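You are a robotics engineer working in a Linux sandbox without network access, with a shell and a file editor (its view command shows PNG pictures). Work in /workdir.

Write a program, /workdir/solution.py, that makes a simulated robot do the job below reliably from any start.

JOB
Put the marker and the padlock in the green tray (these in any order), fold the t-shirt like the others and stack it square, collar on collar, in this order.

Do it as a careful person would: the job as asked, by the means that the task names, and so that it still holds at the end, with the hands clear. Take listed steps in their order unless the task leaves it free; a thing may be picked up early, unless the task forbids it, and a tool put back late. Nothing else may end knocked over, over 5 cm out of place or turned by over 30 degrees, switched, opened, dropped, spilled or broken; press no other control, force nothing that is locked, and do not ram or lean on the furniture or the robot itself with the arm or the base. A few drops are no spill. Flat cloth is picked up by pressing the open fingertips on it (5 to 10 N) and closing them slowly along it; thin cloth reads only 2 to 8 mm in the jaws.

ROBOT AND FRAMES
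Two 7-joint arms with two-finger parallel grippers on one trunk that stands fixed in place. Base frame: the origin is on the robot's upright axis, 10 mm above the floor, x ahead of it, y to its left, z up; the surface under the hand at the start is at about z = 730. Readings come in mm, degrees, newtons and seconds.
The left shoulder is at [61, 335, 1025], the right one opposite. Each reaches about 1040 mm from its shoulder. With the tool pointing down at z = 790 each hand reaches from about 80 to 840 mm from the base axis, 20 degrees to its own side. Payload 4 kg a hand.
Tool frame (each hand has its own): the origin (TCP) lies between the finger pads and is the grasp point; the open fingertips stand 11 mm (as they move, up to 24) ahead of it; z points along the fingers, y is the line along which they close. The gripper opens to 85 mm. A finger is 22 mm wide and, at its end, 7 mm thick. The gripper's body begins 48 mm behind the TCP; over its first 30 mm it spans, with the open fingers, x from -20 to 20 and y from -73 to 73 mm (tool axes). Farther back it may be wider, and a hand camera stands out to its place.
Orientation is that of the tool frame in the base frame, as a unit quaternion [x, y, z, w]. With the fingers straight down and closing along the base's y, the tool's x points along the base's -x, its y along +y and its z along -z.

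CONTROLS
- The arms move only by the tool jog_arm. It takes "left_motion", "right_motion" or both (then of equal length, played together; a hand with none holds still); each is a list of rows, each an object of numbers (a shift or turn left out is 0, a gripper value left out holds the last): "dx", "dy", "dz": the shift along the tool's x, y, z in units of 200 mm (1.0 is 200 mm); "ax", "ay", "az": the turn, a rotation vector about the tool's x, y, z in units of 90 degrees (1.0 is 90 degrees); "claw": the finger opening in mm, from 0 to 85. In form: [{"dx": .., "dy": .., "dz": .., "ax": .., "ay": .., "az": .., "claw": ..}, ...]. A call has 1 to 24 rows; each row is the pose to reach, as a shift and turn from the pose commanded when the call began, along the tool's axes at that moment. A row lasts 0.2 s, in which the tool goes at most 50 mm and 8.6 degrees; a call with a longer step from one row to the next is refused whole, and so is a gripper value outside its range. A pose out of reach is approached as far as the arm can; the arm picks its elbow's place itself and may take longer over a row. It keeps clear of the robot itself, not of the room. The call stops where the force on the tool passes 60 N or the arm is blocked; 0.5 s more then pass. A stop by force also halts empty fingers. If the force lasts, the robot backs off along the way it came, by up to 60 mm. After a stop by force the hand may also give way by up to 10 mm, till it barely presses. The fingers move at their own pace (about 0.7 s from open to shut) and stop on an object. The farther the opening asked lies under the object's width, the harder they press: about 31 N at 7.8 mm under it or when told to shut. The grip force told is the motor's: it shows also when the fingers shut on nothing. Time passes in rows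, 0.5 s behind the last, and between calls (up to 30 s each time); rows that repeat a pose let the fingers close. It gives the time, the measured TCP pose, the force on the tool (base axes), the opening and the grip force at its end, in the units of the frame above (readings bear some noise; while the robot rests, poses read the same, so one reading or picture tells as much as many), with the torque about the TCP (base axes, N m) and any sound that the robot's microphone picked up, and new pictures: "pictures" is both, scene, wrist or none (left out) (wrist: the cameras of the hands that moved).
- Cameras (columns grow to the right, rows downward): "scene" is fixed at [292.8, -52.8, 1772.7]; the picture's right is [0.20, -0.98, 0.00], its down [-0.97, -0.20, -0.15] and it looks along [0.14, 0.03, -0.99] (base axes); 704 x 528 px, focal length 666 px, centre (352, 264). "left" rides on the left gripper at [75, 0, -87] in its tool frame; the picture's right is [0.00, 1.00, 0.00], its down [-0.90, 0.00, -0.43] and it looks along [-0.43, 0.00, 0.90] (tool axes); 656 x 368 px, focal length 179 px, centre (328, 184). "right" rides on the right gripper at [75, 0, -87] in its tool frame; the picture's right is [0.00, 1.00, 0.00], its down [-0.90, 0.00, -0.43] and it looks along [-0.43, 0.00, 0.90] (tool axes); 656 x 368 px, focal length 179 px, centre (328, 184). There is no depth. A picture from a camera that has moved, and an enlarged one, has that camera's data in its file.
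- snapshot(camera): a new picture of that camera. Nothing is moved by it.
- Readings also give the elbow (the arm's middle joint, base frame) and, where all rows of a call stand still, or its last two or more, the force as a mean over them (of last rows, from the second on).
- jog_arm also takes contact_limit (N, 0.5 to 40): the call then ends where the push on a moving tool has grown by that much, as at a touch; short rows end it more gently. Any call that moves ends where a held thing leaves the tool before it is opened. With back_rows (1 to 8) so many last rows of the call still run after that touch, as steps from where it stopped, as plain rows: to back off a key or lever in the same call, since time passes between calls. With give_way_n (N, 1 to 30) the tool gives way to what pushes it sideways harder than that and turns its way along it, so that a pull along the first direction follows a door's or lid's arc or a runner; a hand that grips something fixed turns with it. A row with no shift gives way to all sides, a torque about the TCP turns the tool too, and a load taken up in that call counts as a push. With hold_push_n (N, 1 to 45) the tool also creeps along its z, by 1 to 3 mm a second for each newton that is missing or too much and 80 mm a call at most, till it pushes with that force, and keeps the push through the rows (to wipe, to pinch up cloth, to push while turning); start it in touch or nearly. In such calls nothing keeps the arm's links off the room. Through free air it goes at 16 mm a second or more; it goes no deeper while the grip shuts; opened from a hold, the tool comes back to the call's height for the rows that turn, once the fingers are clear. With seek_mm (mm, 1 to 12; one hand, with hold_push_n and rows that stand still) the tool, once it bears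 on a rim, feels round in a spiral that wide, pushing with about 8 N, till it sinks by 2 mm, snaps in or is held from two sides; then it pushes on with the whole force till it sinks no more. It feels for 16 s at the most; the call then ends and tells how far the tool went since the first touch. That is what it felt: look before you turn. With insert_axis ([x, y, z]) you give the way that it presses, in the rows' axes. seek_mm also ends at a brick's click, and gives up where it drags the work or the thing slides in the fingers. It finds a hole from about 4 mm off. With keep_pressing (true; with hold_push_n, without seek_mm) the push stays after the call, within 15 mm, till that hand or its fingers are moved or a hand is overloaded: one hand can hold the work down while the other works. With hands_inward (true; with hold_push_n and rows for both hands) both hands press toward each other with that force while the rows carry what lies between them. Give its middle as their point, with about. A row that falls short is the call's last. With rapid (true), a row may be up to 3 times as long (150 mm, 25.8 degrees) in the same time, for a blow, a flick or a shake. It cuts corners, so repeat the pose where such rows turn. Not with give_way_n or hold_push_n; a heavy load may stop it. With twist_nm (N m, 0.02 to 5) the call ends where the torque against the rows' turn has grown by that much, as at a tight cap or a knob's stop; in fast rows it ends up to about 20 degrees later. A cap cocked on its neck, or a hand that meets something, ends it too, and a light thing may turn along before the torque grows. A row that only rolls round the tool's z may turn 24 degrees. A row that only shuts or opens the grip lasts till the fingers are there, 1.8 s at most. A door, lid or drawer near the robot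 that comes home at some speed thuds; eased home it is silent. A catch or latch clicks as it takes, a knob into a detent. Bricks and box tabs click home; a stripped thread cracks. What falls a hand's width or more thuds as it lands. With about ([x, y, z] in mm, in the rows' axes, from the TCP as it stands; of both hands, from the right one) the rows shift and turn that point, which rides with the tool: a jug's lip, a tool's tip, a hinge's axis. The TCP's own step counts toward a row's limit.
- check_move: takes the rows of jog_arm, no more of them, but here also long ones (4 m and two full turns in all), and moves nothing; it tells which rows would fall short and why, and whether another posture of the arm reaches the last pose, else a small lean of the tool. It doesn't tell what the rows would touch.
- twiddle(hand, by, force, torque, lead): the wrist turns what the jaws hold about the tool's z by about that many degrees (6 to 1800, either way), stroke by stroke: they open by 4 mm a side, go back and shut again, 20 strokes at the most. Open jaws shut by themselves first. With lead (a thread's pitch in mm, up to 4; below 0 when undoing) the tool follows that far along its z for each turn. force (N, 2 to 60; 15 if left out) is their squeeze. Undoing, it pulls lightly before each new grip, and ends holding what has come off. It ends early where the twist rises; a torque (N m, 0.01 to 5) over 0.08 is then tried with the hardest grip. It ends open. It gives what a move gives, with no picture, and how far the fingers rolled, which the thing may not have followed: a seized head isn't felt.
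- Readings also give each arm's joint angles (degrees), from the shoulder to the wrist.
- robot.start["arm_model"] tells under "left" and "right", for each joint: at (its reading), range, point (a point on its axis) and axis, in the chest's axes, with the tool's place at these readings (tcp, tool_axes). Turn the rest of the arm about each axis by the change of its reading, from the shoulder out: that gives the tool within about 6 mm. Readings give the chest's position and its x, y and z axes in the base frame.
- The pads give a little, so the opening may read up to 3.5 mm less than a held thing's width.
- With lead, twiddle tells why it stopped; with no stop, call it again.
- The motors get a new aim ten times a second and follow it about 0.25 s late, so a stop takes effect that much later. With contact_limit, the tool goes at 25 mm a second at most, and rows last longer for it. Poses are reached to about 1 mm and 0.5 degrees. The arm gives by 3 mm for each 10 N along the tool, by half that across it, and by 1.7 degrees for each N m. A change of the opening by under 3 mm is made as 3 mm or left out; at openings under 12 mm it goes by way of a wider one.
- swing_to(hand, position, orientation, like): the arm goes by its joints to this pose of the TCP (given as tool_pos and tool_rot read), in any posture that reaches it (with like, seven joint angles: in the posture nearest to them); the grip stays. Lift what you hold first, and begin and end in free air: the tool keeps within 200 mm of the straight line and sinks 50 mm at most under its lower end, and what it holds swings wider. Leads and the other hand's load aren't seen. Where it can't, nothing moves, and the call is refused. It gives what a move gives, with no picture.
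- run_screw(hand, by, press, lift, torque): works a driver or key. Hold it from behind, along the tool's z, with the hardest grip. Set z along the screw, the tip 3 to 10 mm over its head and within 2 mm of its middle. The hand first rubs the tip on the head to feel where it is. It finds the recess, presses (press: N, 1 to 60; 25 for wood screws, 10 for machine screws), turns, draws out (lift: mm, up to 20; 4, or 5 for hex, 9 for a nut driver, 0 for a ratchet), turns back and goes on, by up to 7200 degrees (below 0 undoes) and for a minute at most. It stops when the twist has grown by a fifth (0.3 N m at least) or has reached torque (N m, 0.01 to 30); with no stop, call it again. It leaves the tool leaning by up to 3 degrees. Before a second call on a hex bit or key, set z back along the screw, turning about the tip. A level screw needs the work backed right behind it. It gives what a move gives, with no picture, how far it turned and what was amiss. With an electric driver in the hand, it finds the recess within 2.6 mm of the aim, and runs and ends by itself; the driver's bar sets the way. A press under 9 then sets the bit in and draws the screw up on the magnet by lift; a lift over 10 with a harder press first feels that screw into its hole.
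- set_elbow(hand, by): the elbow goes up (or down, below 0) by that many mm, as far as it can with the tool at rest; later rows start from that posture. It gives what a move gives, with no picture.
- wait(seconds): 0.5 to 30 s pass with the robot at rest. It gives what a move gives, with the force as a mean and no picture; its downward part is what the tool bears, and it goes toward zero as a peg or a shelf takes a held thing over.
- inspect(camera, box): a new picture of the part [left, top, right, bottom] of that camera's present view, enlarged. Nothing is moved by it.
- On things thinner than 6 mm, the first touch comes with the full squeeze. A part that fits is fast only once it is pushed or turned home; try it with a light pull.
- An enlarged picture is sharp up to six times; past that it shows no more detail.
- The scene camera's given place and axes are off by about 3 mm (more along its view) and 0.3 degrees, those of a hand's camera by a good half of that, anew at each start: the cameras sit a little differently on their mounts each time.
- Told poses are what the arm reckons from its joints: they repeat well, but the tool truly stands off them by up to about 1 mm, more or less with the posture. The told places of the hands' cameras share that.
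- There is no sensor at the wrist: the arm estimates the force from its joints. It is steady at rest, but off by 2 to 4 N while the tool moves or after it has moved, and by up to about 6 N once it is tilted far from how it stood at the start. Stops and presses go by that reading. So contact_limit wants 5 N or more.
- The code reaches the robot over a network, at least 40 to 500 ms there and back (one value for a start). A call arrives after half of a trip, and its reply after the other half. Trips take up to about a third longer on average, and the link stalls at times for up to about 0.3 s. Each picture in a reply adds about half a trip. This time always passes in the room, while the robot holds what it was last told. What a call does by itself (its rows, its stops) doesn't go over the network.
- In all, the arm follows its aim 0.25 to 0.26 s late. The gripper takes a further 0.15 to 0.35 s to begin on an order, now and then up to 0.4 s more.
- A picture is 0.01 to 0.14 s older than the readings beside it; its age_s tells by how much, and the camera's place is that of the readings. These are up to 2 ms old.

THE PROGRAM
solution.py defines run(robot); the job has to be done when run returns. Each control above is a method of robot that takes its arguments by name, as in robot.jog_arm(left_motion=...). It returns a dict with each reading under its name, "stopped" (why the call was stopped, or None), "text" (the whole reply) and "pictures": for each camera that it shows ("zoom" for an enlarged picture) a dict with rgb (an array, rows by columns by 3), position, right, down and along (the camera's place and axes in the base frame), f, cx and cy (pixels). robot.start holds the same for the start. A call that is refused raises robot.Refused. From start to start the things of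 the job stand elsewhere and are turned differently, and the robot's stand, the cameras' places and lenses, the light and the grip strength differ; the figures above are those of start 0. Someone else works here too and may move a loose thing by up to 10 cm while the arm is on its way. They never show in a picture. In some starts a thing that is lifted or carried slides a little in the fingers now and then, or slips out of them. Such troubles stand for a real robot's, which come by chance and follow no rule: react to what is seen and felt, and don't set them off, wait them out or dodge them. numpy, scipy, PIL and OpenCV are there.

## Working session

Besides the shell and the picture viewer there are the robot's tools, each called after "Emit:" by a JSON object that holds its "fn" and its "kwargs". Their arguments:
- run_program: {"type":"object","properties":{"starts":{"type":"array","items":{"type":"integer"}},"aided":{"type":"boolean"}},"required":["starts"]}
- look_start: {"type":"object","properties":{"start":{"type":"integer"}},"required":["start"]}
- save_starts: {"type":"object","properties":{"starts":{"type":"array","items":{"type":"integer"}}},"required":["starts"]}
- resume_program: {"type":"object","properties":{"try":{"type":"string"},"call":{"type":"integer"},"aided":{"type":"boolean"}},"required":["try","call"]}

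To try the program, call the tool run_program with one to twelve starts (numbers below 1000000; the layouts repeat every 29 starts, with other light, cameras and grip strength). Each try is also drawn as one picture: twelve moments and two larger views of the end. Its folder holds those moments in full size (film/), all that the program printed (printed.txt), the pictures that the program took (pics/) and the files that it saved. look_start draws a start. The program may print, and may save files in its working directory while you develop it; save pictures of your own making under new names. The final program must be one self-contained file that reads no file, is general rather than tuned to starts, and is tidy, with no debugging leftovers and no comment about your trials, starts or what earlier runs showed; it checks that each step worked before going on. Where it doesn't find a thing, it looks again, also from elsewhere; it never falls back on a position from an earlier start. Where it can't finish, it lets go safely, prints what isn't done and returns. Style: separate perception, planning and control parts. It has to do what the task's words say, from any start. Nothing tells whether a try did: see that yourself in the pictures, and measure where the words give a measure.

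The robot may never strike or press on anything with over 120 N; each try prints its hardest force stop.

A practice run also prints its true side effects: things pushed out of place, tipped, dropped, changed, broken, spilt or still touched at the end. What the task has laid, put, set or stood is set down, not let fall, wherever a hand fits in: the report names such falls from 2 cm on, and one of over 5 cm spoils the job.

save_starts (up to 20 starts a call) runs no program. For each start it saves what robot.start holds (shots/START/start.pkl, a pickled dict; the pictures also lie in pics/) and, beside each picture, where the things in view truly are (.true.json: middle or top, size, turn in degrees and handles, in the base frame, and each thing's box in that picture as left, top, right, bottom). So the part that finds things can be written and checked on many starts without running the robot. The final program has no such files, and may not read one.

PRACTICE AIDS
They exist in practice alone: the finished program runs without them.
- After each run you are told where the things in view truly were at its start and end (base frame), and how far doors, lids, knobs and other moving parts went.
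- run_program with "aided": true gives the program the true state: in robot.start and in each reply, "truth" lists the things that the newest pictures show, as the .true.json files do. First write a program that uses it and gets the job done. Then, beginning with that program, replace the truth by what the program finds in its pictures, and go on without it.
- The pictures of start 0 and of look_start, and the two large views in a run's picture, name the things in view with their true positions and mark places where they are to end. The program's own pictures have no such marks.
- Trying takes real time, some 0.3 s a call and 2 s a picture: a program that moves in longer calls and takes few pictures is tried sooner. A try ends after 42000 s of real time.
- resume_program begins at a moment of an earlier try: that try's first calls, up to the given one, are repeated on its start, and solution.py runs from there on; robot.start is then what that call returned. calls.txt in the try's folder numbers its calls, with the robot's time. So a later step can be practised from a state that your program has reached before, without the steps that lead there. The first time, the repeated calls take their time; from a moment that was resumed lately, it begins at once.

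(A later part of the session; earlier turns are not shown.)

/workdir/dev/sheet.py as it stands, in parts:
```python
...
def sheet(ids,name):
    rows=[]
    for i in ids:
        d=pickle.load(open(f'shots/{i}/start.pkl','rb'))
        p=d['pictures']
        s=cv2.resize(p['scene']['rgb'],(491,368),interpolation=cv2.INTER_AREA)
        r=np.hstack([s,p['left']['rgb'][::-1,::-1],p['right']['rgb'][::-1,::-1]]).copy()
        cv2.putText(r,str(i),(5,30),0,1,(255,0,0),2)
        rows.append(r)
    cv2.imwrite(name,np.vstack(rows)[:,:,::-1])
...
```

View /workdir/out/sheet0.png

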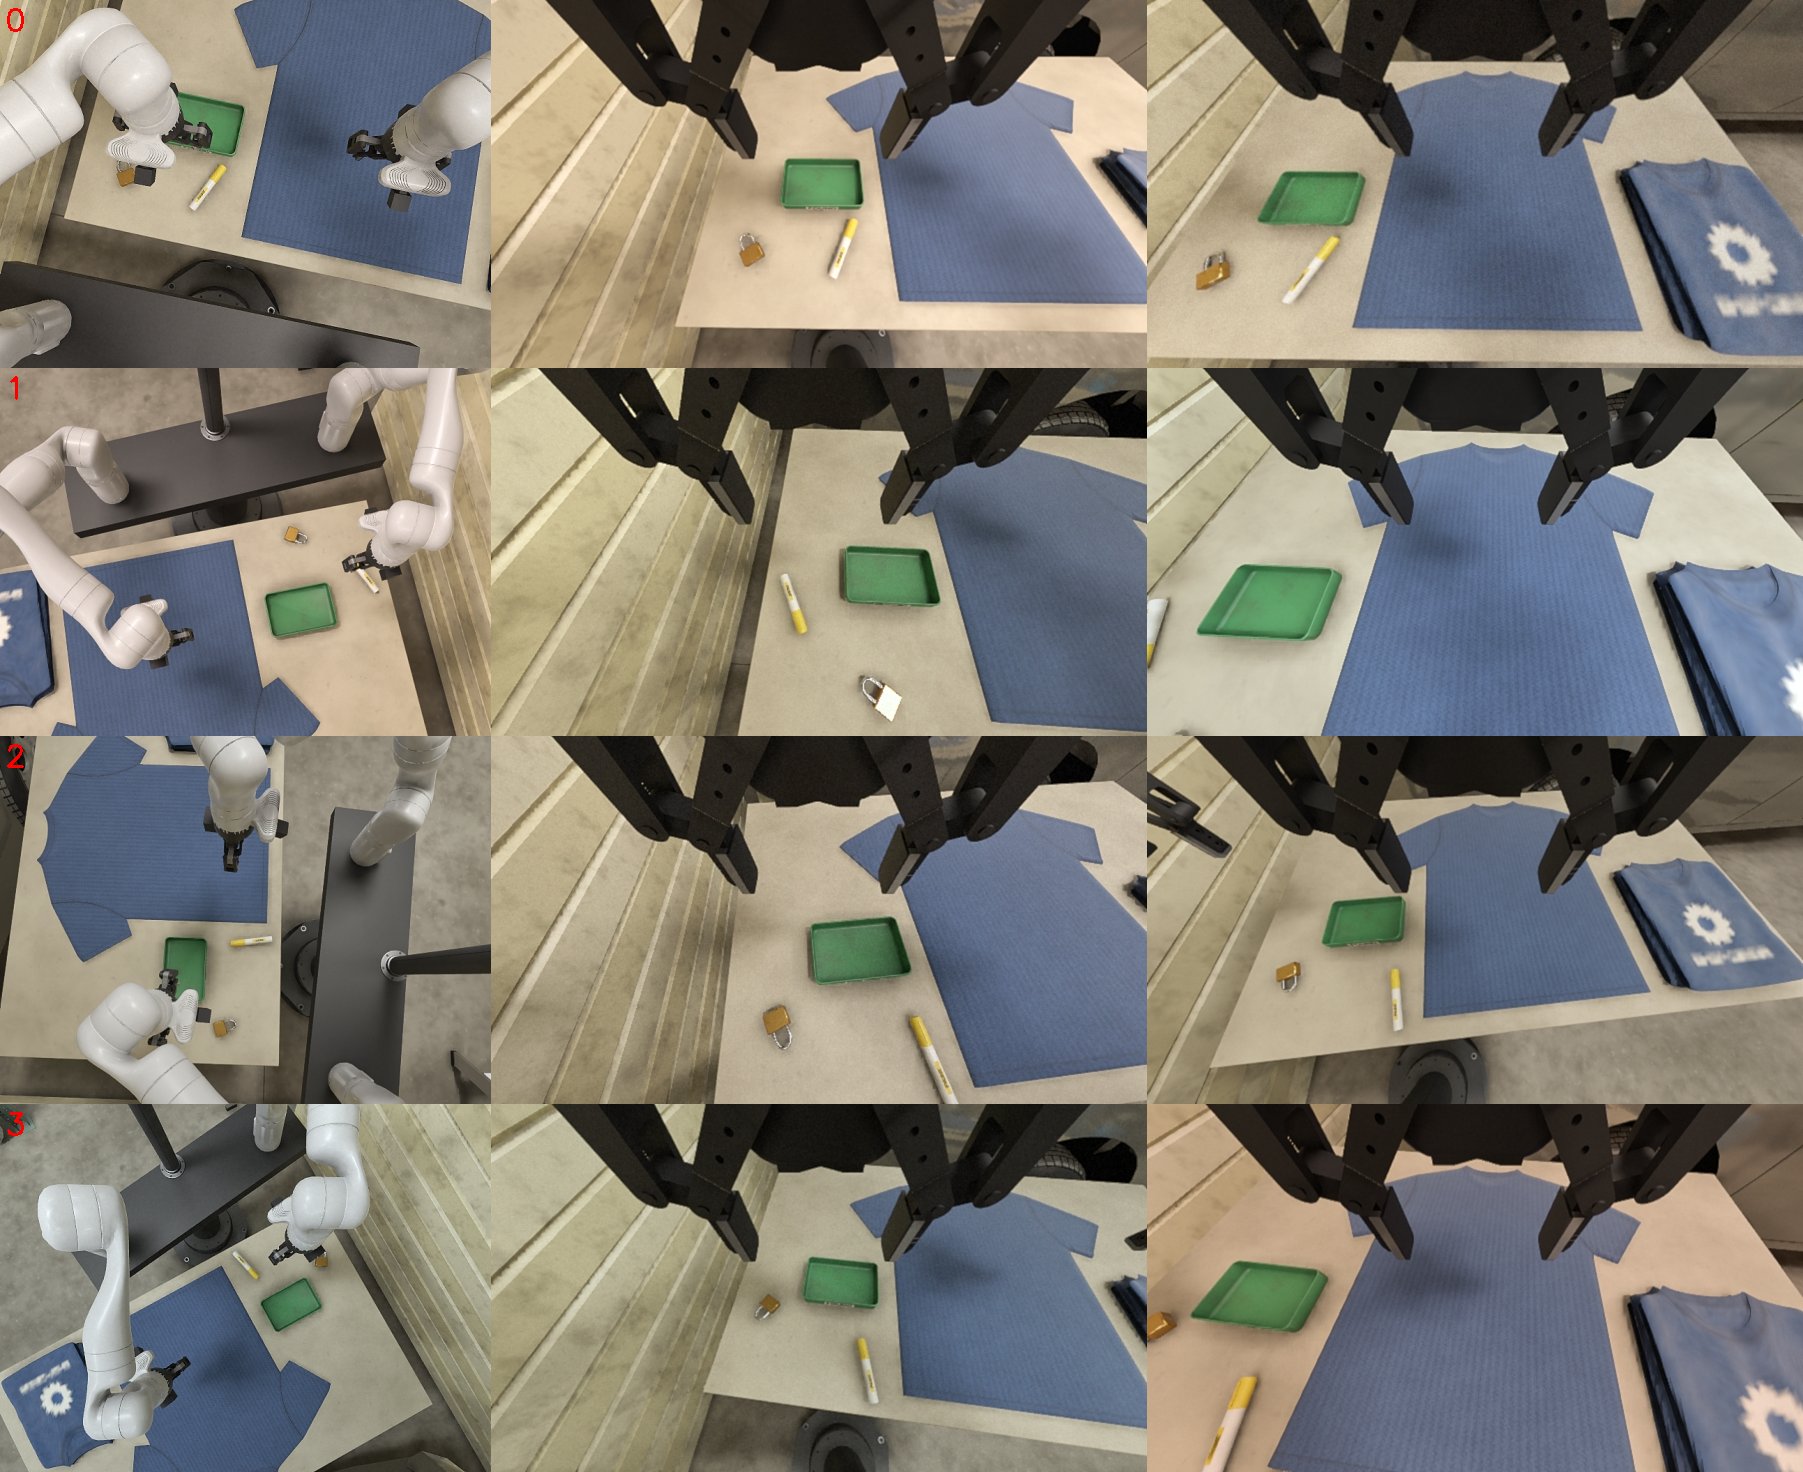

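```bash
cd /workdir; cat > dev/sheet2.py <<'E'
import pickle,sys,numpy as np,cv2
ims=[]
for i in range(4,29):
    d=pickle.load(open(f'shots/{i}/start.pkl','rb'))
    p=d['pictures']
    s=cv2.resize(p['scene']['rgb'],(384,288),interpolation=cv2.INTER_AREA)
    cv2.putText(s,str(i),(5,30),0,1,(255,0,0),2)
    ims.append(s)
    print(i,np.round(p['scene']['position']),np.round(p['scene']['along'],2),p['scene']['f'],p['scene']['rgb'].shape,p['left']['f'],p['right']['f'],p['left']['rgb'].shape,d['left_tool_pos'],d['right_tool_pos'],d['chest position'], np.round(p['left']['position']-d['left_tool_pos']),np.round(p['left']['along'],2))
cv2.imwrite('out/scenes.png',np.vstack([np.hstack(ims[k:k+5]) for k in range(0,25,5)])[:,:,::-1])
E
python3 dev/sheet2.py
```

```text
4 [ 122.   10. 1707.] [ 0.36 -0.05 -0.93] 550.7 (528, 704, 3) 179.3 179.3 (368, 656, 3) [519.9, 157.8, 997.8] [513.2, -298.4, 1011.1] [-0.1, 0.0, 1024.7] [-75.  -0.  87.] [ 0.43 -0.   -0.9 ]
5 [ 264.   74. 2094.] [ 0.11 -0.03 -0.99] 719.1 (528, 704, 3) 179.3 179.3 (368, 656, 3) [482.6, 249.5, 1027.2] [448.7, -101.2, 1031.0] [0.2, -0.1, 1024.8] [-75.   0.  87.] [ 0.43  0.   -0.9 ]
6 [ 388.  -15. 1766.] [ 0.03  0.06 -1.  ] 603.8 (528, 704, 3) 179.3 179.3 (368, 656, 3) [461.0, 288.9, 1041.1] [526.6, -133.3, 991.3] [0.0, 0.0, 1024.8] [-75.  -0.  87.] [ 0.43  0.   -0.9 ]
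7 [ 658.   96. 1706.] [-0.29  0.03 -0.96] 574.1 (528, 704, 3) 179.3 179.3 (368, 656, 3) [485.9, 395.7, 984.8] [448.9, -98.1, 1070.4] [-0.1, 0.1, 1025.0] [-75.  -0.  87.] [ 0.43  0.   -0.9 ]
8 [ 731.  -55. 1708.] [-0.34  0.03 -0.94] 647.4 (528, 704, 3) 179.3 179.3 (368, 656, 3) [506.0, 198.1, 1036.7] [497.1, -219.6, 975.8] [0.0, -0.1, 1024.9] [-75.   0.  87.] [ 0.43  0.   -0.9 ]
9 [  87.   97. 1735.] [ 0.27 -0.03 -0.96] 664.3 (528, 704, 3) 179.3 179.3 (368, 656, 3) [487.4, 240.7, 984.4] [519.7, -159.0, 991.8] [-0.0, 0.1, 1024.8] [-76.  -0.  87.] [ 0.43  0.   -0.9 ]
10 [ 615.  -71. 1699.] [-0.24  0.22 -0.94] 482.8 (528, 704, 3) 179.3 179.3 (368, 656, 3) [536.7, 393.2, 997.1] [457.0, -54.5, 986.4] [0.1, -0.2, 1024.6] [-76.  -0.  87.] [ 0.43 -0.   -0.9 ]
11 [ 170.  135. 1704.] [ 0.29 -0.16 -0.94] 463.5 (528, 704, 3) 179.3 179.3 (368, 656, 3) [531.8, 227.9, 978.6] [479.7, -256.6, 1030.6] [-0.0, 0.0, 1024.8] [-75.  -0.  87.] [ 0.43  0.   -0.9 ]
12 [ 163.  213. 1682.] [ 0.34 -0.24 -0.91] 498.3 (528, 704, 3) 179.3 179.3 (368, 656, 3) [507.7, 195.1, 1042.8] [490.9, -233.8, 1028.1] [-0.2, -0.0, 1024.8] [-75.  -0.  87.] [ 0.43  0.   -0.9 ]
13 [ 407.  -43. 1760.] [-0.05  0.09 -1.  ] 484.4 (528, 704, 3) 179.3 179.3 (368, 656, 3) [509.7, 363.7, 1021.5] [510.7, -185.6, 999.9] [-0.2, 0.1, 1024.6] [-75.   0.  87.] [ 0.43 -0.   -0.9 ]
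14 [ 415.   17. 1746.] [-0.05  0.07 -1.  ] 484.7 (528, 704, 3) 179.3 179.3 (368, 656, 3) [505.0, 322.9, 994.3] [374.4, -38.8, 1014.0] [-0.2, 0.2, 1024.6] [-75.   0.  87.] [ 0.43 -0.   -0.9 ]
15 [ 576.  -78. 1712.] [-0.22  0.13 -0.97] 492.3 (528, 704, 3) 179.3 179.3 (368, 656, 3) [478.1, 258.4, 1073.6] [514.6, -174.4, 1020.1] [-0.1, 0.2, 1024.8] [-75.   0.  86.] [ 0.43 -0.   -0.9 ]
16 [ 287.  384. 1720.] [ 0.07 -0.38 -0.92] 584.1 (528, 704, 3) 179.3 179.3 (368, 656, 3) [500.3, 377.8, 999.2] [445.1, -116.1, 1044.9] [0.1, -0.1, 1024.8] [-75.  -0.  87.] [ 0.43  0.   -0.9 ]
17 [ 315.   54. 1763.] [ 0.11  0.04 -0.99] 574.9 (528, 704, 3) 179.3 179.3 (368, 656, 3) [470.6, 413.9, 1078.2] [448.5, -98.7, 1080.3] [-0.1, 0.0, 1024.9] [-75.   0.  87.] [ 0.43 -0.   -0.9 ]
18 [ 284.   79. 1748.] [ 0.18 -0.1  -0.98] 474.2 (528, 704, 3) 179.3 179.3 (368, 656, 3) [482.3, 250.1, 1018.4] [505.6, -200.1, 1013.1] [-0.1, 0.1, 1024.8] [-75.   0.  87.] [ 0.43  0.   -0.9 ]
19 [  65.  167. 1713.] [ 0.37 -0.12 -0.92] 472.7 (528, 704, 3) 179.3 179.3 (368, 656, 3) [556.0, 289.5, 975.5] [429.4, -165.1, 1063.5] [-0.1, 0.0, 1024.7] [-75.  -0.  87.] [ 0.43 -0.   -0.9 ]
20 [ 533.   43. 1741.] [-0.21  0.05 -0.98] 564.3 (528, 704, 3) 179.3 179.3 (368, 656, 3) [564.2, 497.1, 963.1] [373.6, -46.8, 1027.7] [0.1, -0.1, 1024.7] [-75.  -0.  87.] [ 0.43  0.   -0.9 ]
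21 [ 566.   60. 1724.] [-0.29  0.02 -0.96] 604.0 (528, 704, 3) 179.3 179.3 (368, 656, 3) [502.2, 374.6, 1064.6] [531.2, -115.3, 1010.9] [0.2, 0.1, 1024.9] [-76.  -0.  87.] [ 0.43 -0.   -0.9 ]
22 [ 577. -115. 1752.] [-0.14  0.19 -0.97] 406.0 (528, 704, 3) 179.3 179.3 (368, 656, 3) [483.8, 247.0, 1066.0] [508.0, -194.5, 1046.4] [-0.1, 0.1, 1024.7] [-75.   0.  87.] [ 0.43 -0.   -0.9 ]
23 [ 587.  -38. 1740.] [-0.19  0.13 -0.97] 525.8 (528, 704, 3) 179.3 179.3 (368, 656, 3) [507.7, 421.2, 1020.8] [451.9, -85.1, 1043.0] [-0.2, 0.0, 1024.7] [-75.   0.  87.] [ 0.43  0.   -0.9 ]
24 [ 486.  143. 1752.] [-0.06 -0.08 -1.  ] 564.6 (528, 704, 3) 179.3 179.3 (368, 656, 3) [507.3, 403.8, 989.5] [536.0, -90.3, 978.0] [0.1, 0.0, 1024.7] [-75.  -0.  87.] [ 0.43  0.   -0.9 ]
25 [ 706.  -36. 1762.] [-0.27  0.03 -0.96] 654.4 (528, 704, 3) 179.3 179.3 (368, 656, 3) [511.1, 185.2, 1043.6] [466.8, -278.5, 1065.3] [-0.2, -0.1, 1024.8] [-76.   0.  87.] [ 0.43  0.   -0.9 ]
26 [ 228.  -24. 1770.] [ 0.17  0.04 -0.99] 632.6 (528, 704, 3) 179.3 179.3 (368, 656, 3) [496.4, 223.1, 1023.6] [424.8, -175.9, 1060.4] [-0.2, 0.0, 1024.9] [-75.   0.  86.] [ 0.43  0.   -0.9 ]
27 [ 651.    8. 1691.] [-0.35  0.1  -0.93] 568.0 (528, 704, 3) 179.3 179.3 (368, 656, 3) [520.4, 377.3, 992.7] [376.3, -21.8, 991.4] [0.1, 0.1, 1024.8] [-75.   0.  86.] [ 0.43  0.   -0.9 ]
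28 [ 486. -181. 1726.] [-0.08  0.2  -0.98] 603.4 (528, 704, 3) 179.3 179.3 (368, 656, 3) [493.5, 228.0, 1067.4] [522.7, -147.4, 983.8] [0.1, -0.0, 1024.8] [-75.   0.  87.] [ 0.43 -0.   -0.9 ]
```

View /workdir/out/scenes.png

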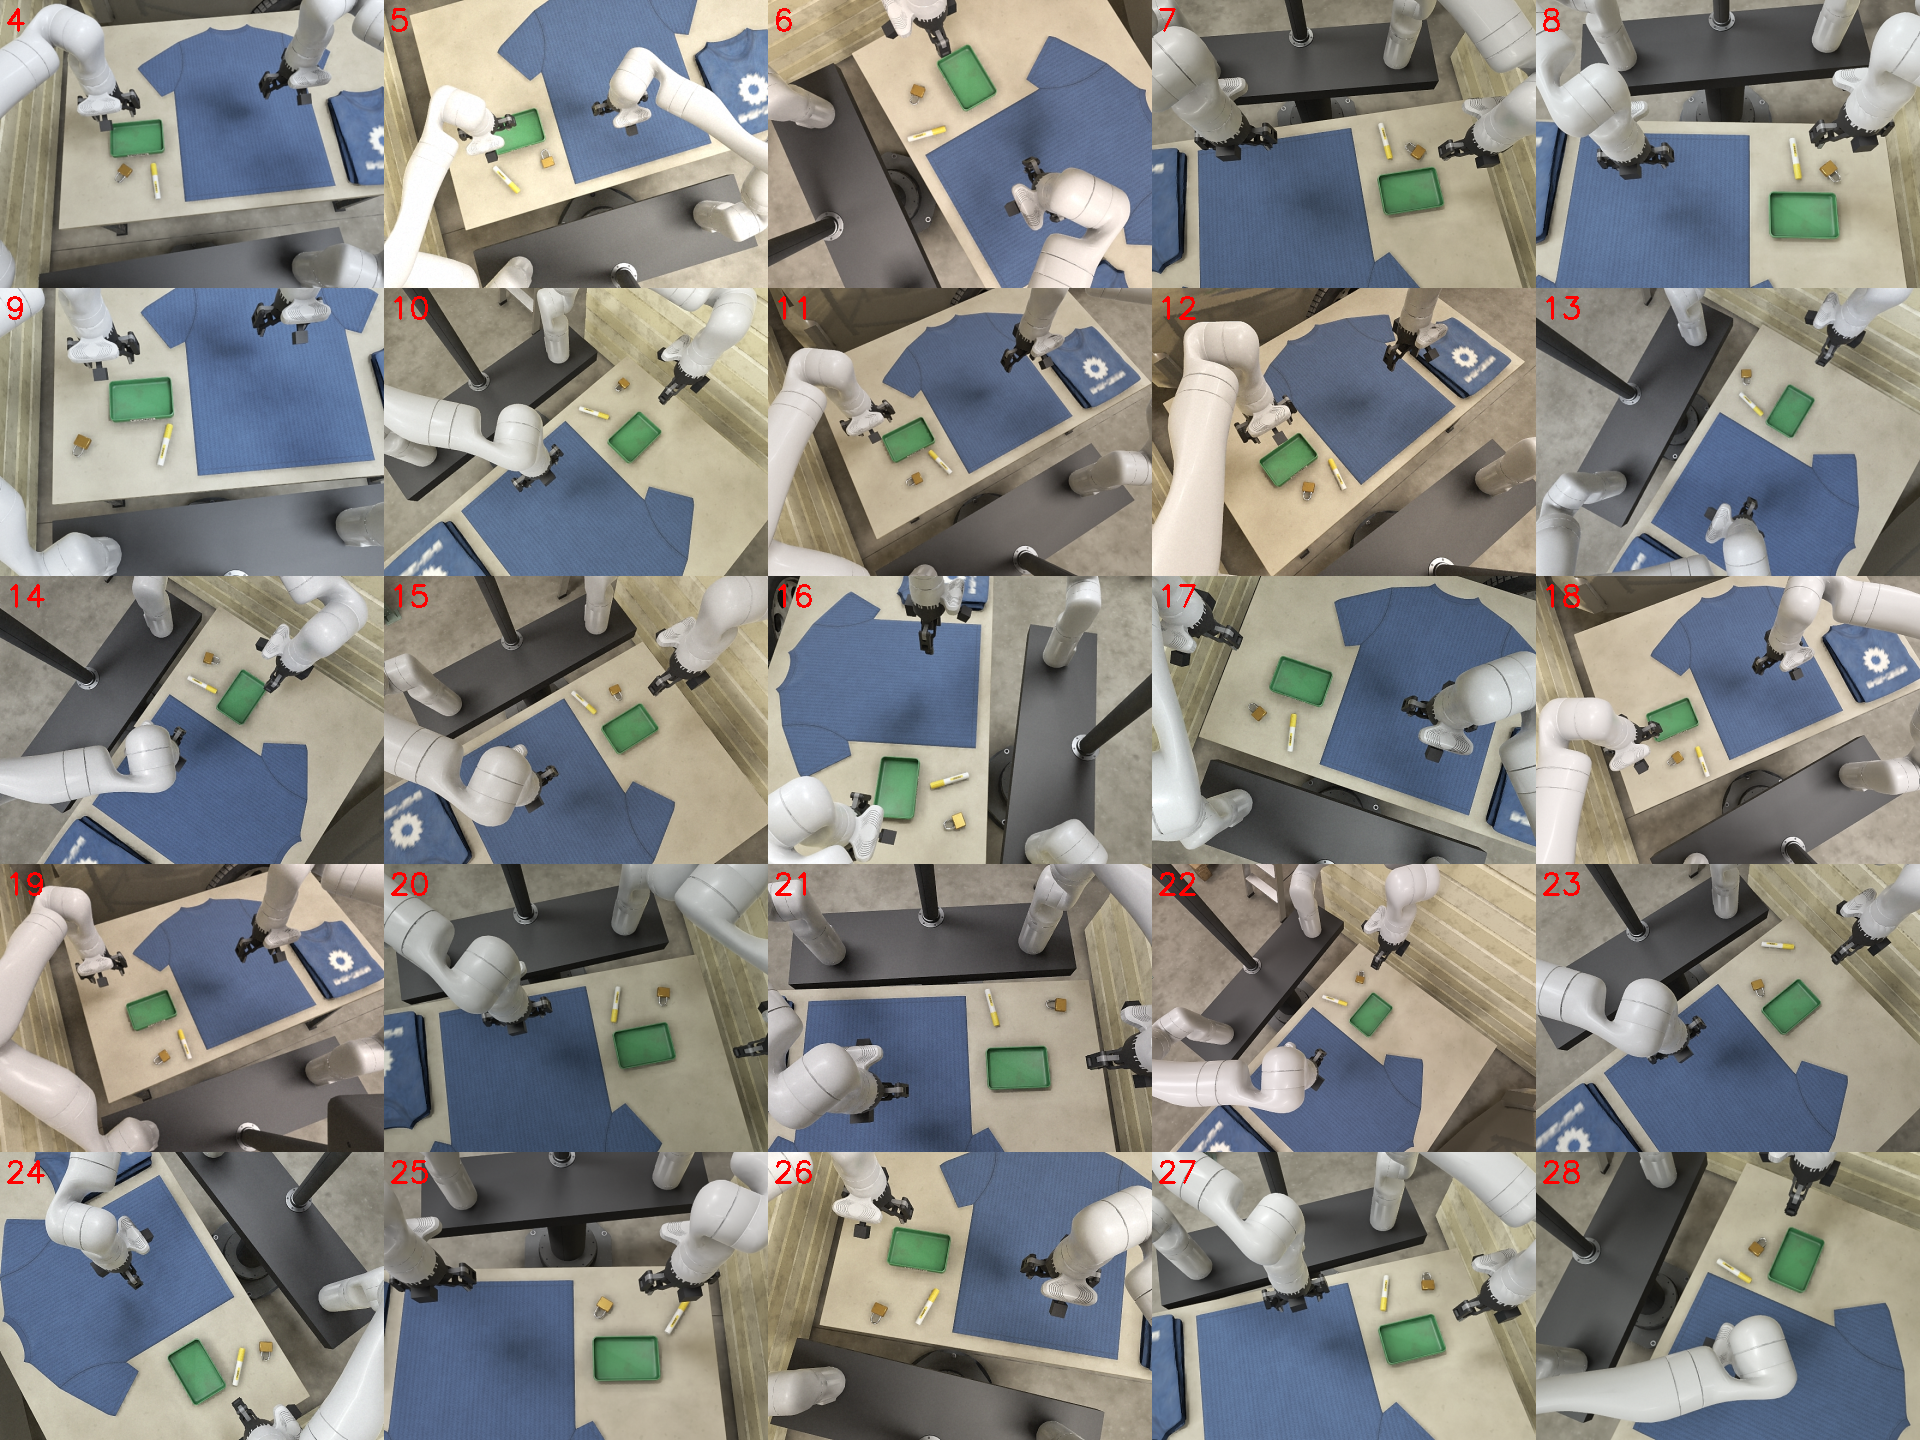

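```bash
cd /workdir; cat > dev/common.py <<'E'
import pickle,json,numpy as np,cv2
def load(i):
    d=pickle.load(open(f'/workdir/shots/{i}/start.pkl','rb'))
    T={}
    for c in ['scene','left','right']:
        for t in json.load(open(f'/workdir/shots/{i}/pics/000_{c}.true.json'))['things']:
            T[t['name']]=t
    return d,T
def loadpic(path):
    j=json.load(open(path[:-4]+'.json'))
    j={k:(np.array(v,float) if isinstance(v,list) else v) for k,v in j.items()}
    j['rgb']=cv2.imread(path)[:,:,::-1].copy()
    return j
def shirt_frame(T):
    s=T['blue t-shirt'];oc=np.array(s['own_corners'])
    o=(oc[0]+oc[1])[:2]/2
    u=np.array(s['neck'][:2])-o;u/=np.linalg.norm(u)
    return o,u,np.array([-u[1],u[0]])
def project(p,P):
    d=P-np.array(p['position'])
    z=d@np.array(p['along'])
    z=np.where(z<1,1e-3,z)
    return p['cx']+p['f']*(d@np.array(p['right']))/z, p['cy']+p['f']*(d@np.array(p['down']))/z
def ortho(p,z,o,u,v,ur=(-120,850),vr=(-800,800),s=1.0,grid=True):
    U,V=np.meshgrid(np.arange(ur[1],ur[0],-s),np.arange(vr[1],vr[0],-s),indexing='ij')
    P=np.stack([o[0]+U*u[0]+V*v[0],o[1]+U*u[1]+V*v[1],U*0+z],-1)
    a,b=project(p,P)
    im=cv2.remap(p['rgb'],(a-.5).astype('f4'),(b-.5).astype('f4'),cv2.INTER_CUBIC)
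    if grid:
        for x in range(-1000,1300,100):
            r=int((ur[1]-x)/s);cv2.line(im,(0,r),(12,r),(255,255,0),1);cv2.putText(im,str(x),(14,r+4),0,.4,(255,0,0),1)
            for y in range(-1300,1300,100):
                c=int((vr[1]-y)/s);cv2.drawMarker(im,(c,r),(255,0,0),0,7,1)
        for y in range(-1300,1300,100):
            c=int((vr[1]-y)/s);cv2.putText(im,str(y),(c-12,12),0,.4,(255,0,0),1)
    return im
E
cd dev; python3 - <<'E'
from common import *
ims=[]
for i in (18,11):
    d,T=load(i)
    o,u,v=shirt_frame(T)
    ims.append(ortho(d['pictures']['scene'],T['green tray']['foot_top_z'][0]+2,o,u,v))
cv2.imwrite('../out/o.png',np.vstack(ims)[:,:,::-1])
for i in range(29):
    d,T=load(i);o,u,v=shirt_frame(T)
    f=lambda p:np.round([(np.array(p[:2])-o)@u,(np.array(p[:2])-o)@v])
    print(i,np.round(o),round(np.degrees(np.arctan2(u[1],u[0])),1),[f(T[n]['centre']).tolist() for n in('green tray','marker','padlock')],f(T['blue t-shirt']['neck']),[f(c).tolist() for c in T['blue t-shirt']['own_corners']],list(T)[5:])
E
```

```text
0 [ 316. -288.] -0.6 [[233.0, 390.0], [93.0, 347.0], [91.0, 539.0]] [681.   0.] [[-0.0, -249.0], [0.0, 249.0], [550.0, 362.0], [549.0, -362.0]] []
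1 [ 276. -278.] -2.9 [[232.0, 390.0], [168.0, 584.0], [27.0, 427.0]] [680.   0.] [[-0.0, -248.0], [0.0, 248.0], [549.0, 362.0], [549.0, -362.0]] []
2 [ 352. -320.] 5.9 [[233.0, 390.0], [44.0, 304.0], [109.0, 546.0]] [680.   0.] [[0.0, -249.0], [-0.0, 249.0], [549.0, 362.0], [549.0, -363.0]] []
3 [ 303. -312.] -6.9 [[233.0, 390.0], [40.0, 323.0], [142.0, 564.0]] [680.   0.] [[0.0, -249.0], [-0.0, 249.0], [549.0, 362.0], [550.0, -362.0]] []
4 [ 300. -244.] -2.4 [[232.0, 391.0], [77.0, 338.0], [111.0, 448.0]] [681.   0.] [[0.0, -249.0], [-0.0, 249.0], [549.0, 363.0], [550.0, -362.0]] []
5 [ 284. -178.] 0.4 [[233.0, 390.0], [84.0, 469.0], [117.0, 317.0]] [681.   0.] [[-0.0, -249.0], [0.0, 249.0], [550.0, 362.0], [550.0, -362.0]] []
6 [ 322. -178.] 4.6 [[232.0, 391.0], [38.0, 303.0], [68.0, 424.0]] [681.  -0.] [[-0.0, -249.0], [0.0, 249.0], [550.0, 363.0], [550.0, -362.0]] []
7 [ 324. -102.] 3.8 [[233.0, 389.0], [63.0, 349.0], [104.0, 433.0]] [681.  -0.] [[0.0, -249.0], [-0.0, 249.0], [550.0, 361.0], [550.0, -362.0]] []
8 [ 334. -204.] -6.9 [[232.0, 390.0], [71.0, 378.0], [112.0, 481.0]] [680.  -0.] [[0.0, -249.0], [-0.0, 249.0], [550.0, 362.0], [550.0, -362.0]] []
9 [ 234. -185.] -1.3 [[232.0, 390.0], [94.0, 332.0], [109.0, 571.0]] [681.  -0.] [[-0.0, -249.0], [0.0, 249.0], [550.0, 362.0], [550.0, -362.0]] []
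10 [314. -96.] 1.3 [[231.0, 390.0], [54.0, 352.0], [44.0, 518.0]] [680.  -0.] [[-0.0, -249.0], [0.0, 249.0], [549.0, 362.0], [549.0, -362.0]] []
11 [ 294. -226.] -0.2 [[232.0, 390.0], [93.0, 324.0], [80.0, 445.0]] [680.   0.] [[-0.0, -249.0], [0.0, 249.0], [550.0, 363.0], [549.0, -361.0]] []
12 [ 325. -208.] 3.9 [[232.0, 390.0], [82.0, 290.0], [97.0, 407.0]] [681.   0.] [[-0.0, -249.0], [0.0, 249.0], [550.0, 362.0], [550.0, -362.0]] []
13 [ 271. -150.] -4.3 [[232.0, 390.0], [90.0, 339.0], [19.0, 420.0]] [681.  -0.] [[-0.0, -249.0], [0.0, 249.0], [550.0, 362.0], [550.0, -362.0]] []
14 [ 238. -124.] -0.4 [[233.0, 390.0], [82.0, 349.0], [59.0, 451.0]] [681.   0.] [[0.0, -249.0], [-0.0, 249.0], [550.0, 362.0], [549.0, -362.0]] []
15 [ 264. -194.] 0.1 [[232.0, 390.0], [56.0, 303.0], [92.0, 429.0]] [681.   0.] [[-0.0, -249.0], [0.0, 249.0], [549.0, 362.0], [550.0, -362.0]] []
16 [ 318. -183.] 6.7 [[232.0, 391.0], [76.0, 360.0], [56.0, 482.0]] [680.  -0.] [[-0.0, -249.0], [0.0, 249.0], [549.0, 363.0], [549.0, -361.0]] []
17 [ 258. -125.] -0.5 [[232.0, 390.0], [67.0, 365.0], [97.0, 501.0]] [681.   0.] [[-0.0, -249.0], [0.0, 249.0], [549.0, 362.0], [549.0, -362.0]] []
18 [ 308. -200.] -5.4 [[232.0, 390.0], [36.0, 346.0], [84.0, 442.0]] [680.   0.] [[0.0, -249.0], [-0.0, 249.0], [549.0, 362.0], [549.0, -362.0]] []
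19 [ 287. -215.] 4.0 [[232.0, 390.0], [53.0, 319.0], [36.0, 424.0]] [681.  -0.] [[-0.0, -249.0], [0.0, 249.0], [550.0, 362.0], [549.0, -362.0]] []
20 [ 240. -102.] -2.3 [[232.0, 390.0], [83.0, 334.0], [87.0, 493.0]] [681.  -0.] [[0.0, -249.0], [-0.0, 249.0], [550.0, 362.0], [549.0, -363.0]] []
21 [ 227. -150.] -1.3 [[233.0, 390.0], [43.0, 328.0], [41.0, 528.0]] [681.   0.] [[-0.0, -249.0], [0.0, 249.0], [550.0, 362.0], [550.0, -362.0]] []
22 [ 292. -240.] -4.3 [[232.0, 390.0], [61.0, 338.0], [79.0, 509.0]] [680.  -0.] [[-0.0, -249.0], [0.0, 249.0], [550.0, 362.0], [550.0, -362.0]] []
23 [ 312. -123.] 3.7 [[233.0, 390.0], [27.0, 513.0], [111.0, 350.0]] [680.  -0.] [[-0.0, -249.0], [0.0, 249.0], [551.0, 362.0], [550.0, -362.0]] []
24 [ 296. -110.] -5.2 [[232.0, 390.0], [107.0, 449.0], [6.0, 453.0]] [680.   0.] [[0.0, -249.0], [-0.0, 249.0], [549.0, 363.0], [550.0, -361.0]] []
25 [ 356. -256.] -5.4 [[232.0, 390.0], [112.0, 547.0], [90.0, 330.0]] [681.  -0.] [[0.0, -249.0], [-0.0, 249.0], [549.0, 362.0], [549.0, -362.0]] []
26 [ 301. -232.] 3.9 [[232.0, 390.0], [65.0, 336.0], [17.0, 480.0]] [681.   0.] [[-0.0, -249.0], [0.0, 249.0], [550.0, 362.0], [550.0, -362.0]] []
27 [ 248. -110.] -3.3 [[232.0, 391.0], [65.0, 356.0], [55.0, 505.0]] [680.   0.] [[-0.0, -249.0], [0.0, 249.0], [549.0, 362.0], [549.0, -362.0]] []
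28 [ 312. -176.] -2.9 [[232.0, 390.0], [73.0, 283.0], [112.0, 392.0]] [680.   0.] [[0.0, -249.0], [-0.0, 249.0], [550.0, 362.0], [550.0, -362.0]] []
```

View /workdir/out/o.png

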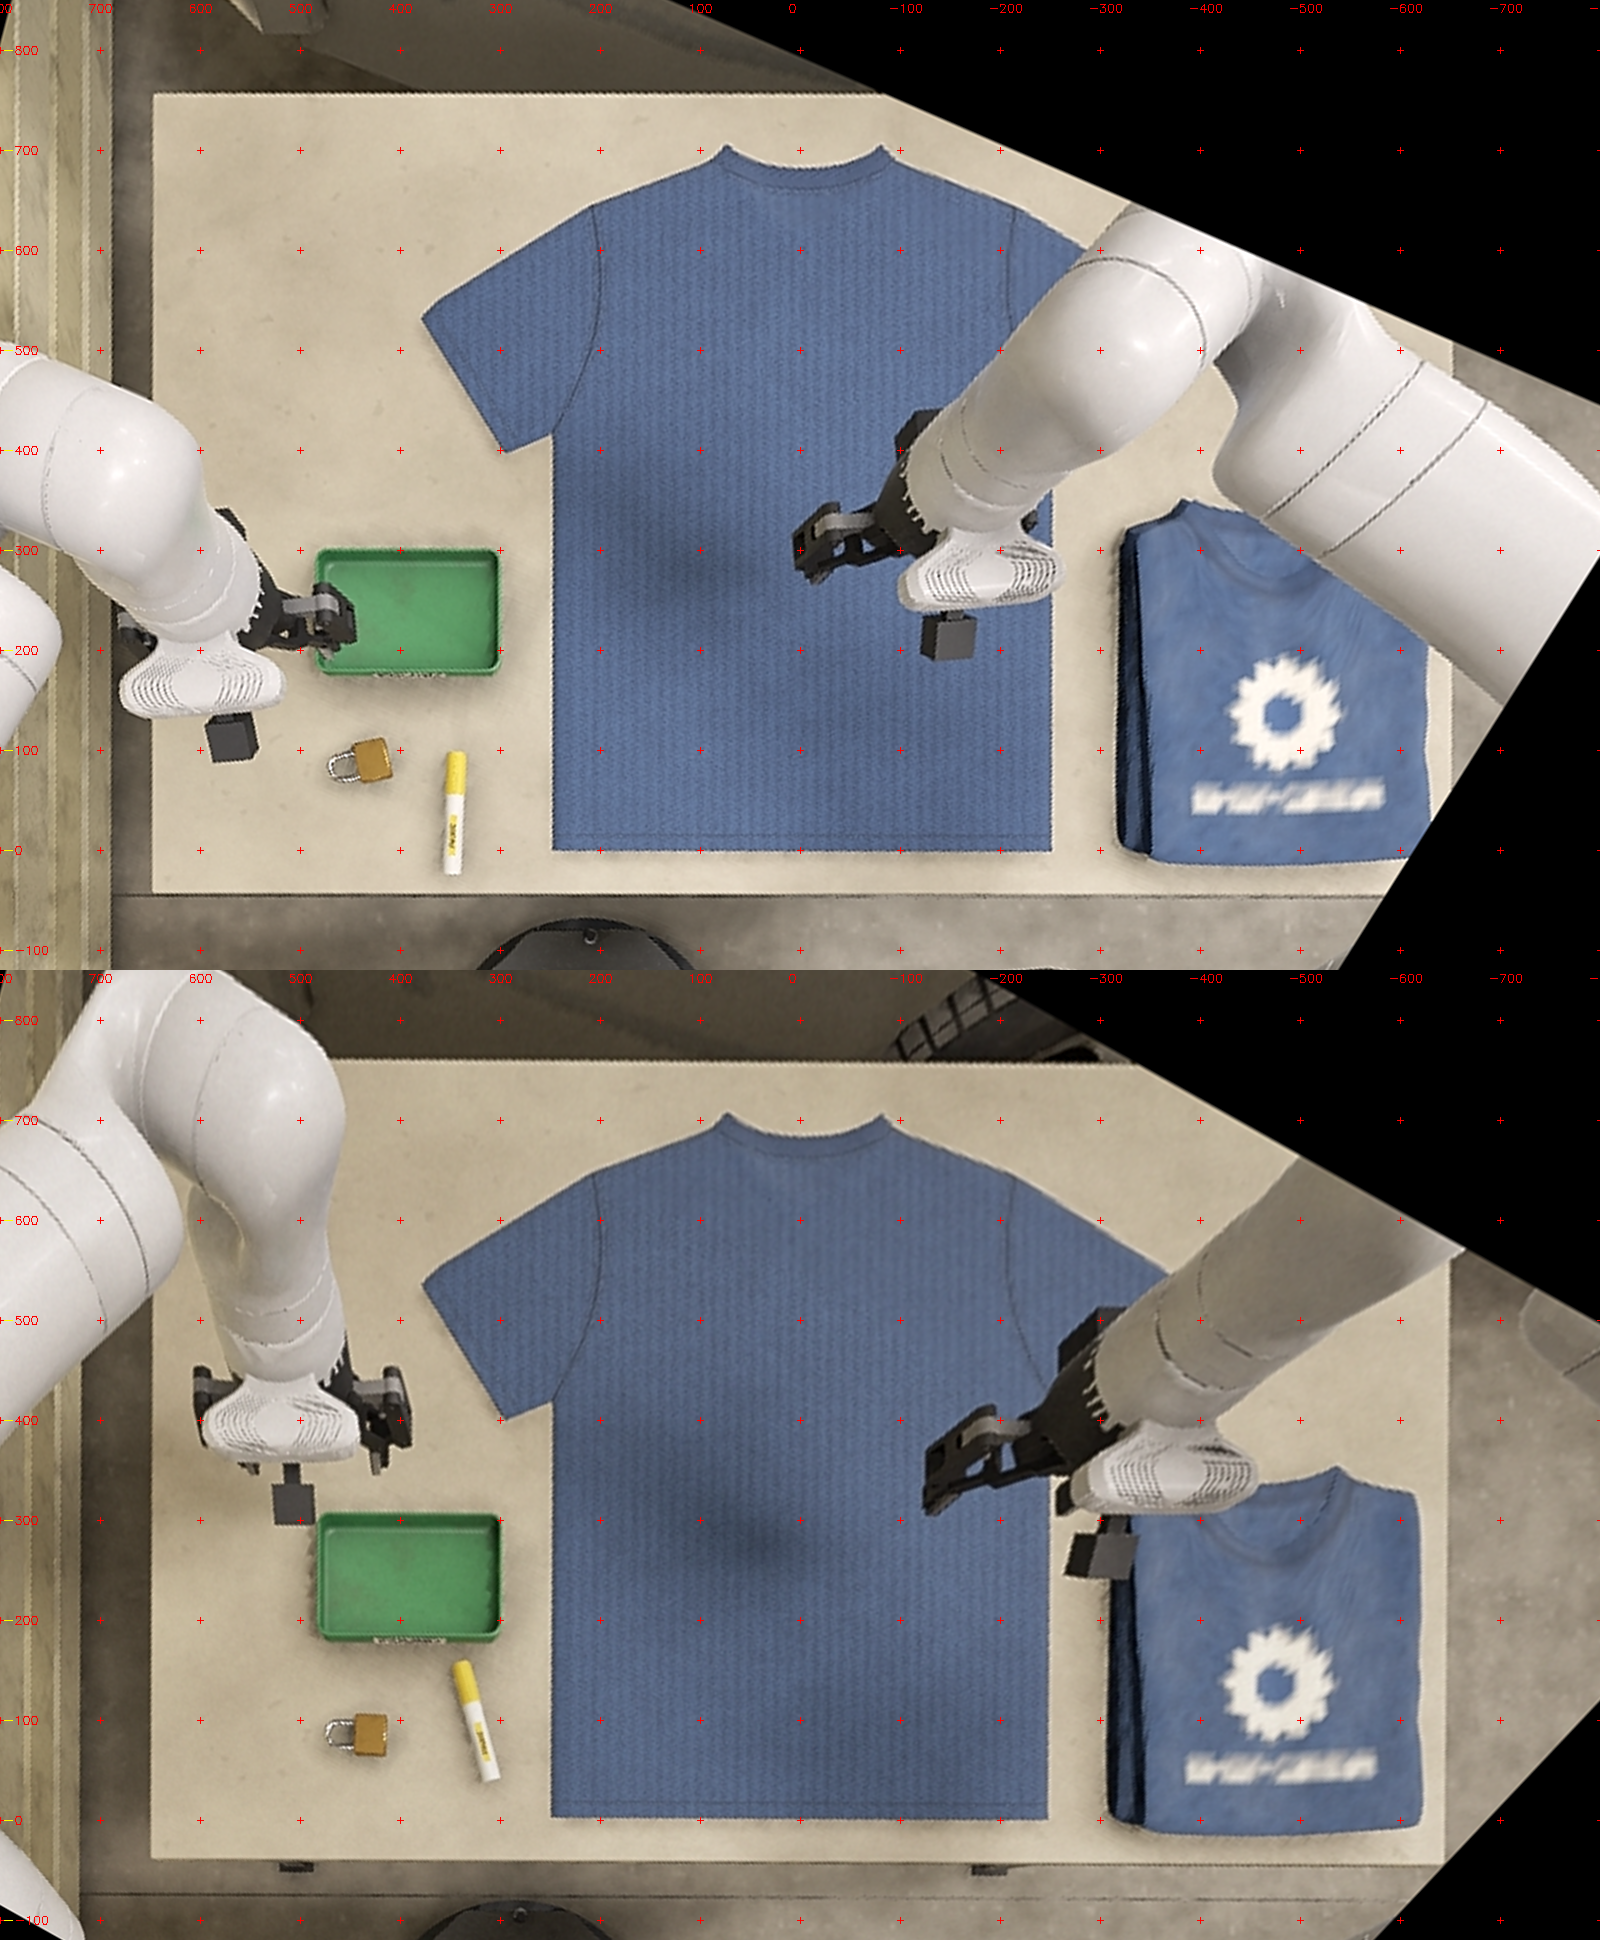

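```bash
cd /workdir; which gcc g++ cc clang; python3 -c "import numpy,scipy,cv2;print(numpy.__version__,scipy.__version__,cv2.__version__)"; cat > dev/lib0.py <<'E'
import numpy as np, cv2, time, pickle
from scipy.spatial.transform import Rotation as Rot, Slerp
UP=np.array([0,0,1.])
SH={'left':np.array([61,335,1025.]),'right':np.array([61,-335,1025.])}
def unit(v):
    v=np.asarray(v,float);return v/np.linalg.norm(v)
def tool(heading=0,lean=0,roll=0):
    """heading: direction the fingers lean to (camera is behind); lean about the closing line"""
    return Rot.from_euler('z',heading,degrees=True)*Rot.from_euler('y',180-lean,degrees=True)*Rot.from_euler('z',roll,degrees=True)
class Rig:
    def __init__(s,robot):
        s.r=robot;s.last=robot.start;s.n=0
    def pos(s,h):return np.array(s.last[h+'_tool_pos'],float)
    def rot(s,h):return Rot.from_quat(s.last[h+'_tool_rot'])
    def width(s,h):return s.last[h+'_gripper_width']
    def force(s,h):return np.array(s.last[h+'_contact_force'],float)
    def rows(s,h,poses):
        p0,r0=s.pos(h),s.rot(h).inv();out=[]
        for p,r,c in poses:
            d=r0.apply(p-p0)/200;a=(r0*r).as_rotvec(degrees=True)/90
            row=dict(zip(('dx','dy','dz','ax','ay','az'),map(float,[*d,*a])))
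            if c is not None:row['claw']=float(np.clip(c,0,85))
            out.append(row)
        return out
    def take(s,rep,tag=''):
        s.last={**s.last,**rep};s.n+=1
        print(s.n,tag,'t=%.1f'%s.last['time'],rep.get('stopped'),*[f"{h[0]} {s.pos(h)} F{s.force(h)} w{s.width(h)}" for h in('left','right')],'wall %.0f'%(time.time()-T0))
        return rep
    def jog(s,plans,tag='',**kw):
        return s.take(s.r.jog_arm(**{h+'_motion':s.rows(h,p) for h,p in plans.items()},**kw),tag)
    def path(s,ways,step=40,turn=7.5,tag='',**kw):
        """ways: hand->list of (pos,rot,claw), equal length"""
        cur={h:(s.pos(h),s.rot(h)) for h in ways};pl={h:[] for h in ways}
        for k in range(len(next(iter(ways.values())))):
            n=1;tg={}
            for h,w in ways.items():
                p,r,c=w[k];p=cur[h][0] if p is None else np.array(p,float);r=cur[h][1] if r is None else r
                tg[h]=(p,r,c)
                n=max(n,int(np.ceil(np.linalg.norm(p-cur[h][0])/step)),int(np.ceil(np.degrees((cur[h][1].inv()*r).magnitude())/turn)))
            for h,(p,r,c) in tg.items():
                p0,r0=cur[h];rv=(r0.inv()*r).as_rotvec()
                pl[h]+=[(p0+(p-p0)*i/n,r0*Rot.from_rotvec(rv*i/n),c) for i in range(1,n+1)]
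                cur[h]=(p,r)
        N=len(next(iter(pl.values())));m=int(np.ceil(N/np.ceil(N/22)))
        for i in range(0,N,m):
            rep=s.jog({h:p[i:i+m] for h,p in pl.items()},tag,**kw)
            if rep['stopped']:break
        return rep
    def go(s,h,p=None,r=None,c=None,**kw):return s.path({h:[(p,r,c)]},**kw)
    def snap(s,*cams):
        for c in cams:
            rep=s.r.snapshot(camera=c);s.n+=1;print(s.n,'snap',c)
        return rep
T0=time.time()
def truth(rep):
    t=rep.get('truth');t=t['things'] if isinstance(t,dict) else t
    return {x['name']:x for x in t}
class Frame:
    def __init__(s,o,yaw,z):
        s.o=np.array([o[0],o[1],z]);s.yaw=yaw;s.R=Rot.from_euler('z',yaw,degrees=True)
    def __call__(s,u,v,h=0):return s.o+s.R.apply([u,v,h])
    def inv(s,p):return s.R.inv().apply(np.array(p)-s.o)
E
cat > dev/e1.py <<'E'
def run(robot):
    g=Rig(robot)
    print(robot.start.get('truth'))
    F=Frame((308,-200.5),-5.4,735)
    y=F.yaw
    g.path({'right':[(F(170,-450,250),tool(y),0)],'left':[(F(60,200,150),tool(y),40)]})
    g.snap('right')
    g.go('right',F(170,-450,100))
    print(g.go('right',F(170,-450,30),step=5,contact_limit=6)['text'])
    print(g.take(robot.wait(seconds=.5))['text'])
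    g.go('right',F(170,-450,130))
    g.go('right',F(100,-100,130),tool(y+90,50),85)
    g.go('left',F(30,215,45))
    print(g.go('left',F(30,215,10),step=4,contact_limit=5)['text'])
    g.snap('right','left')
    p,r=g.pos('left'),g.rot('left')
    print(g.jog({'left':[(p,r,c) for c in [40,40,35,30,25,20,15,10,5,0,0,0]]},hold_push_n=7)['text'])
    g.snap('right','left')
    g.go('left',F(30,200,90),step=15)
    g.snap('right','left')
    g.go('left',F(30,140,130),step=15)
    print(g.snap('right','left','scene').get('truth'))
E
cat dev/lib0.py dev/e1.py > solution.py
```

```text
2.3.5 1.16.1 4.12.0
which: no gcc in (/usr/local/sbin:/usr/local/bin:/usr/sbin:/usr/bin:/sbin:/bin)
which: no g++ in (/usr/local/sbin:/usr/local/bin:/usr/sbin:/usr/bin:/sbin:/bin)
which: no cc in (/usr/local/sbin:/usr/local/bin:/usr/sbin:/usr/bin:/sbin:/bin)
which: no clang in (/usr/local/sbin:/usr/local/bin:/usr/sbin:/usr/bin:/sbin:/bin)
```

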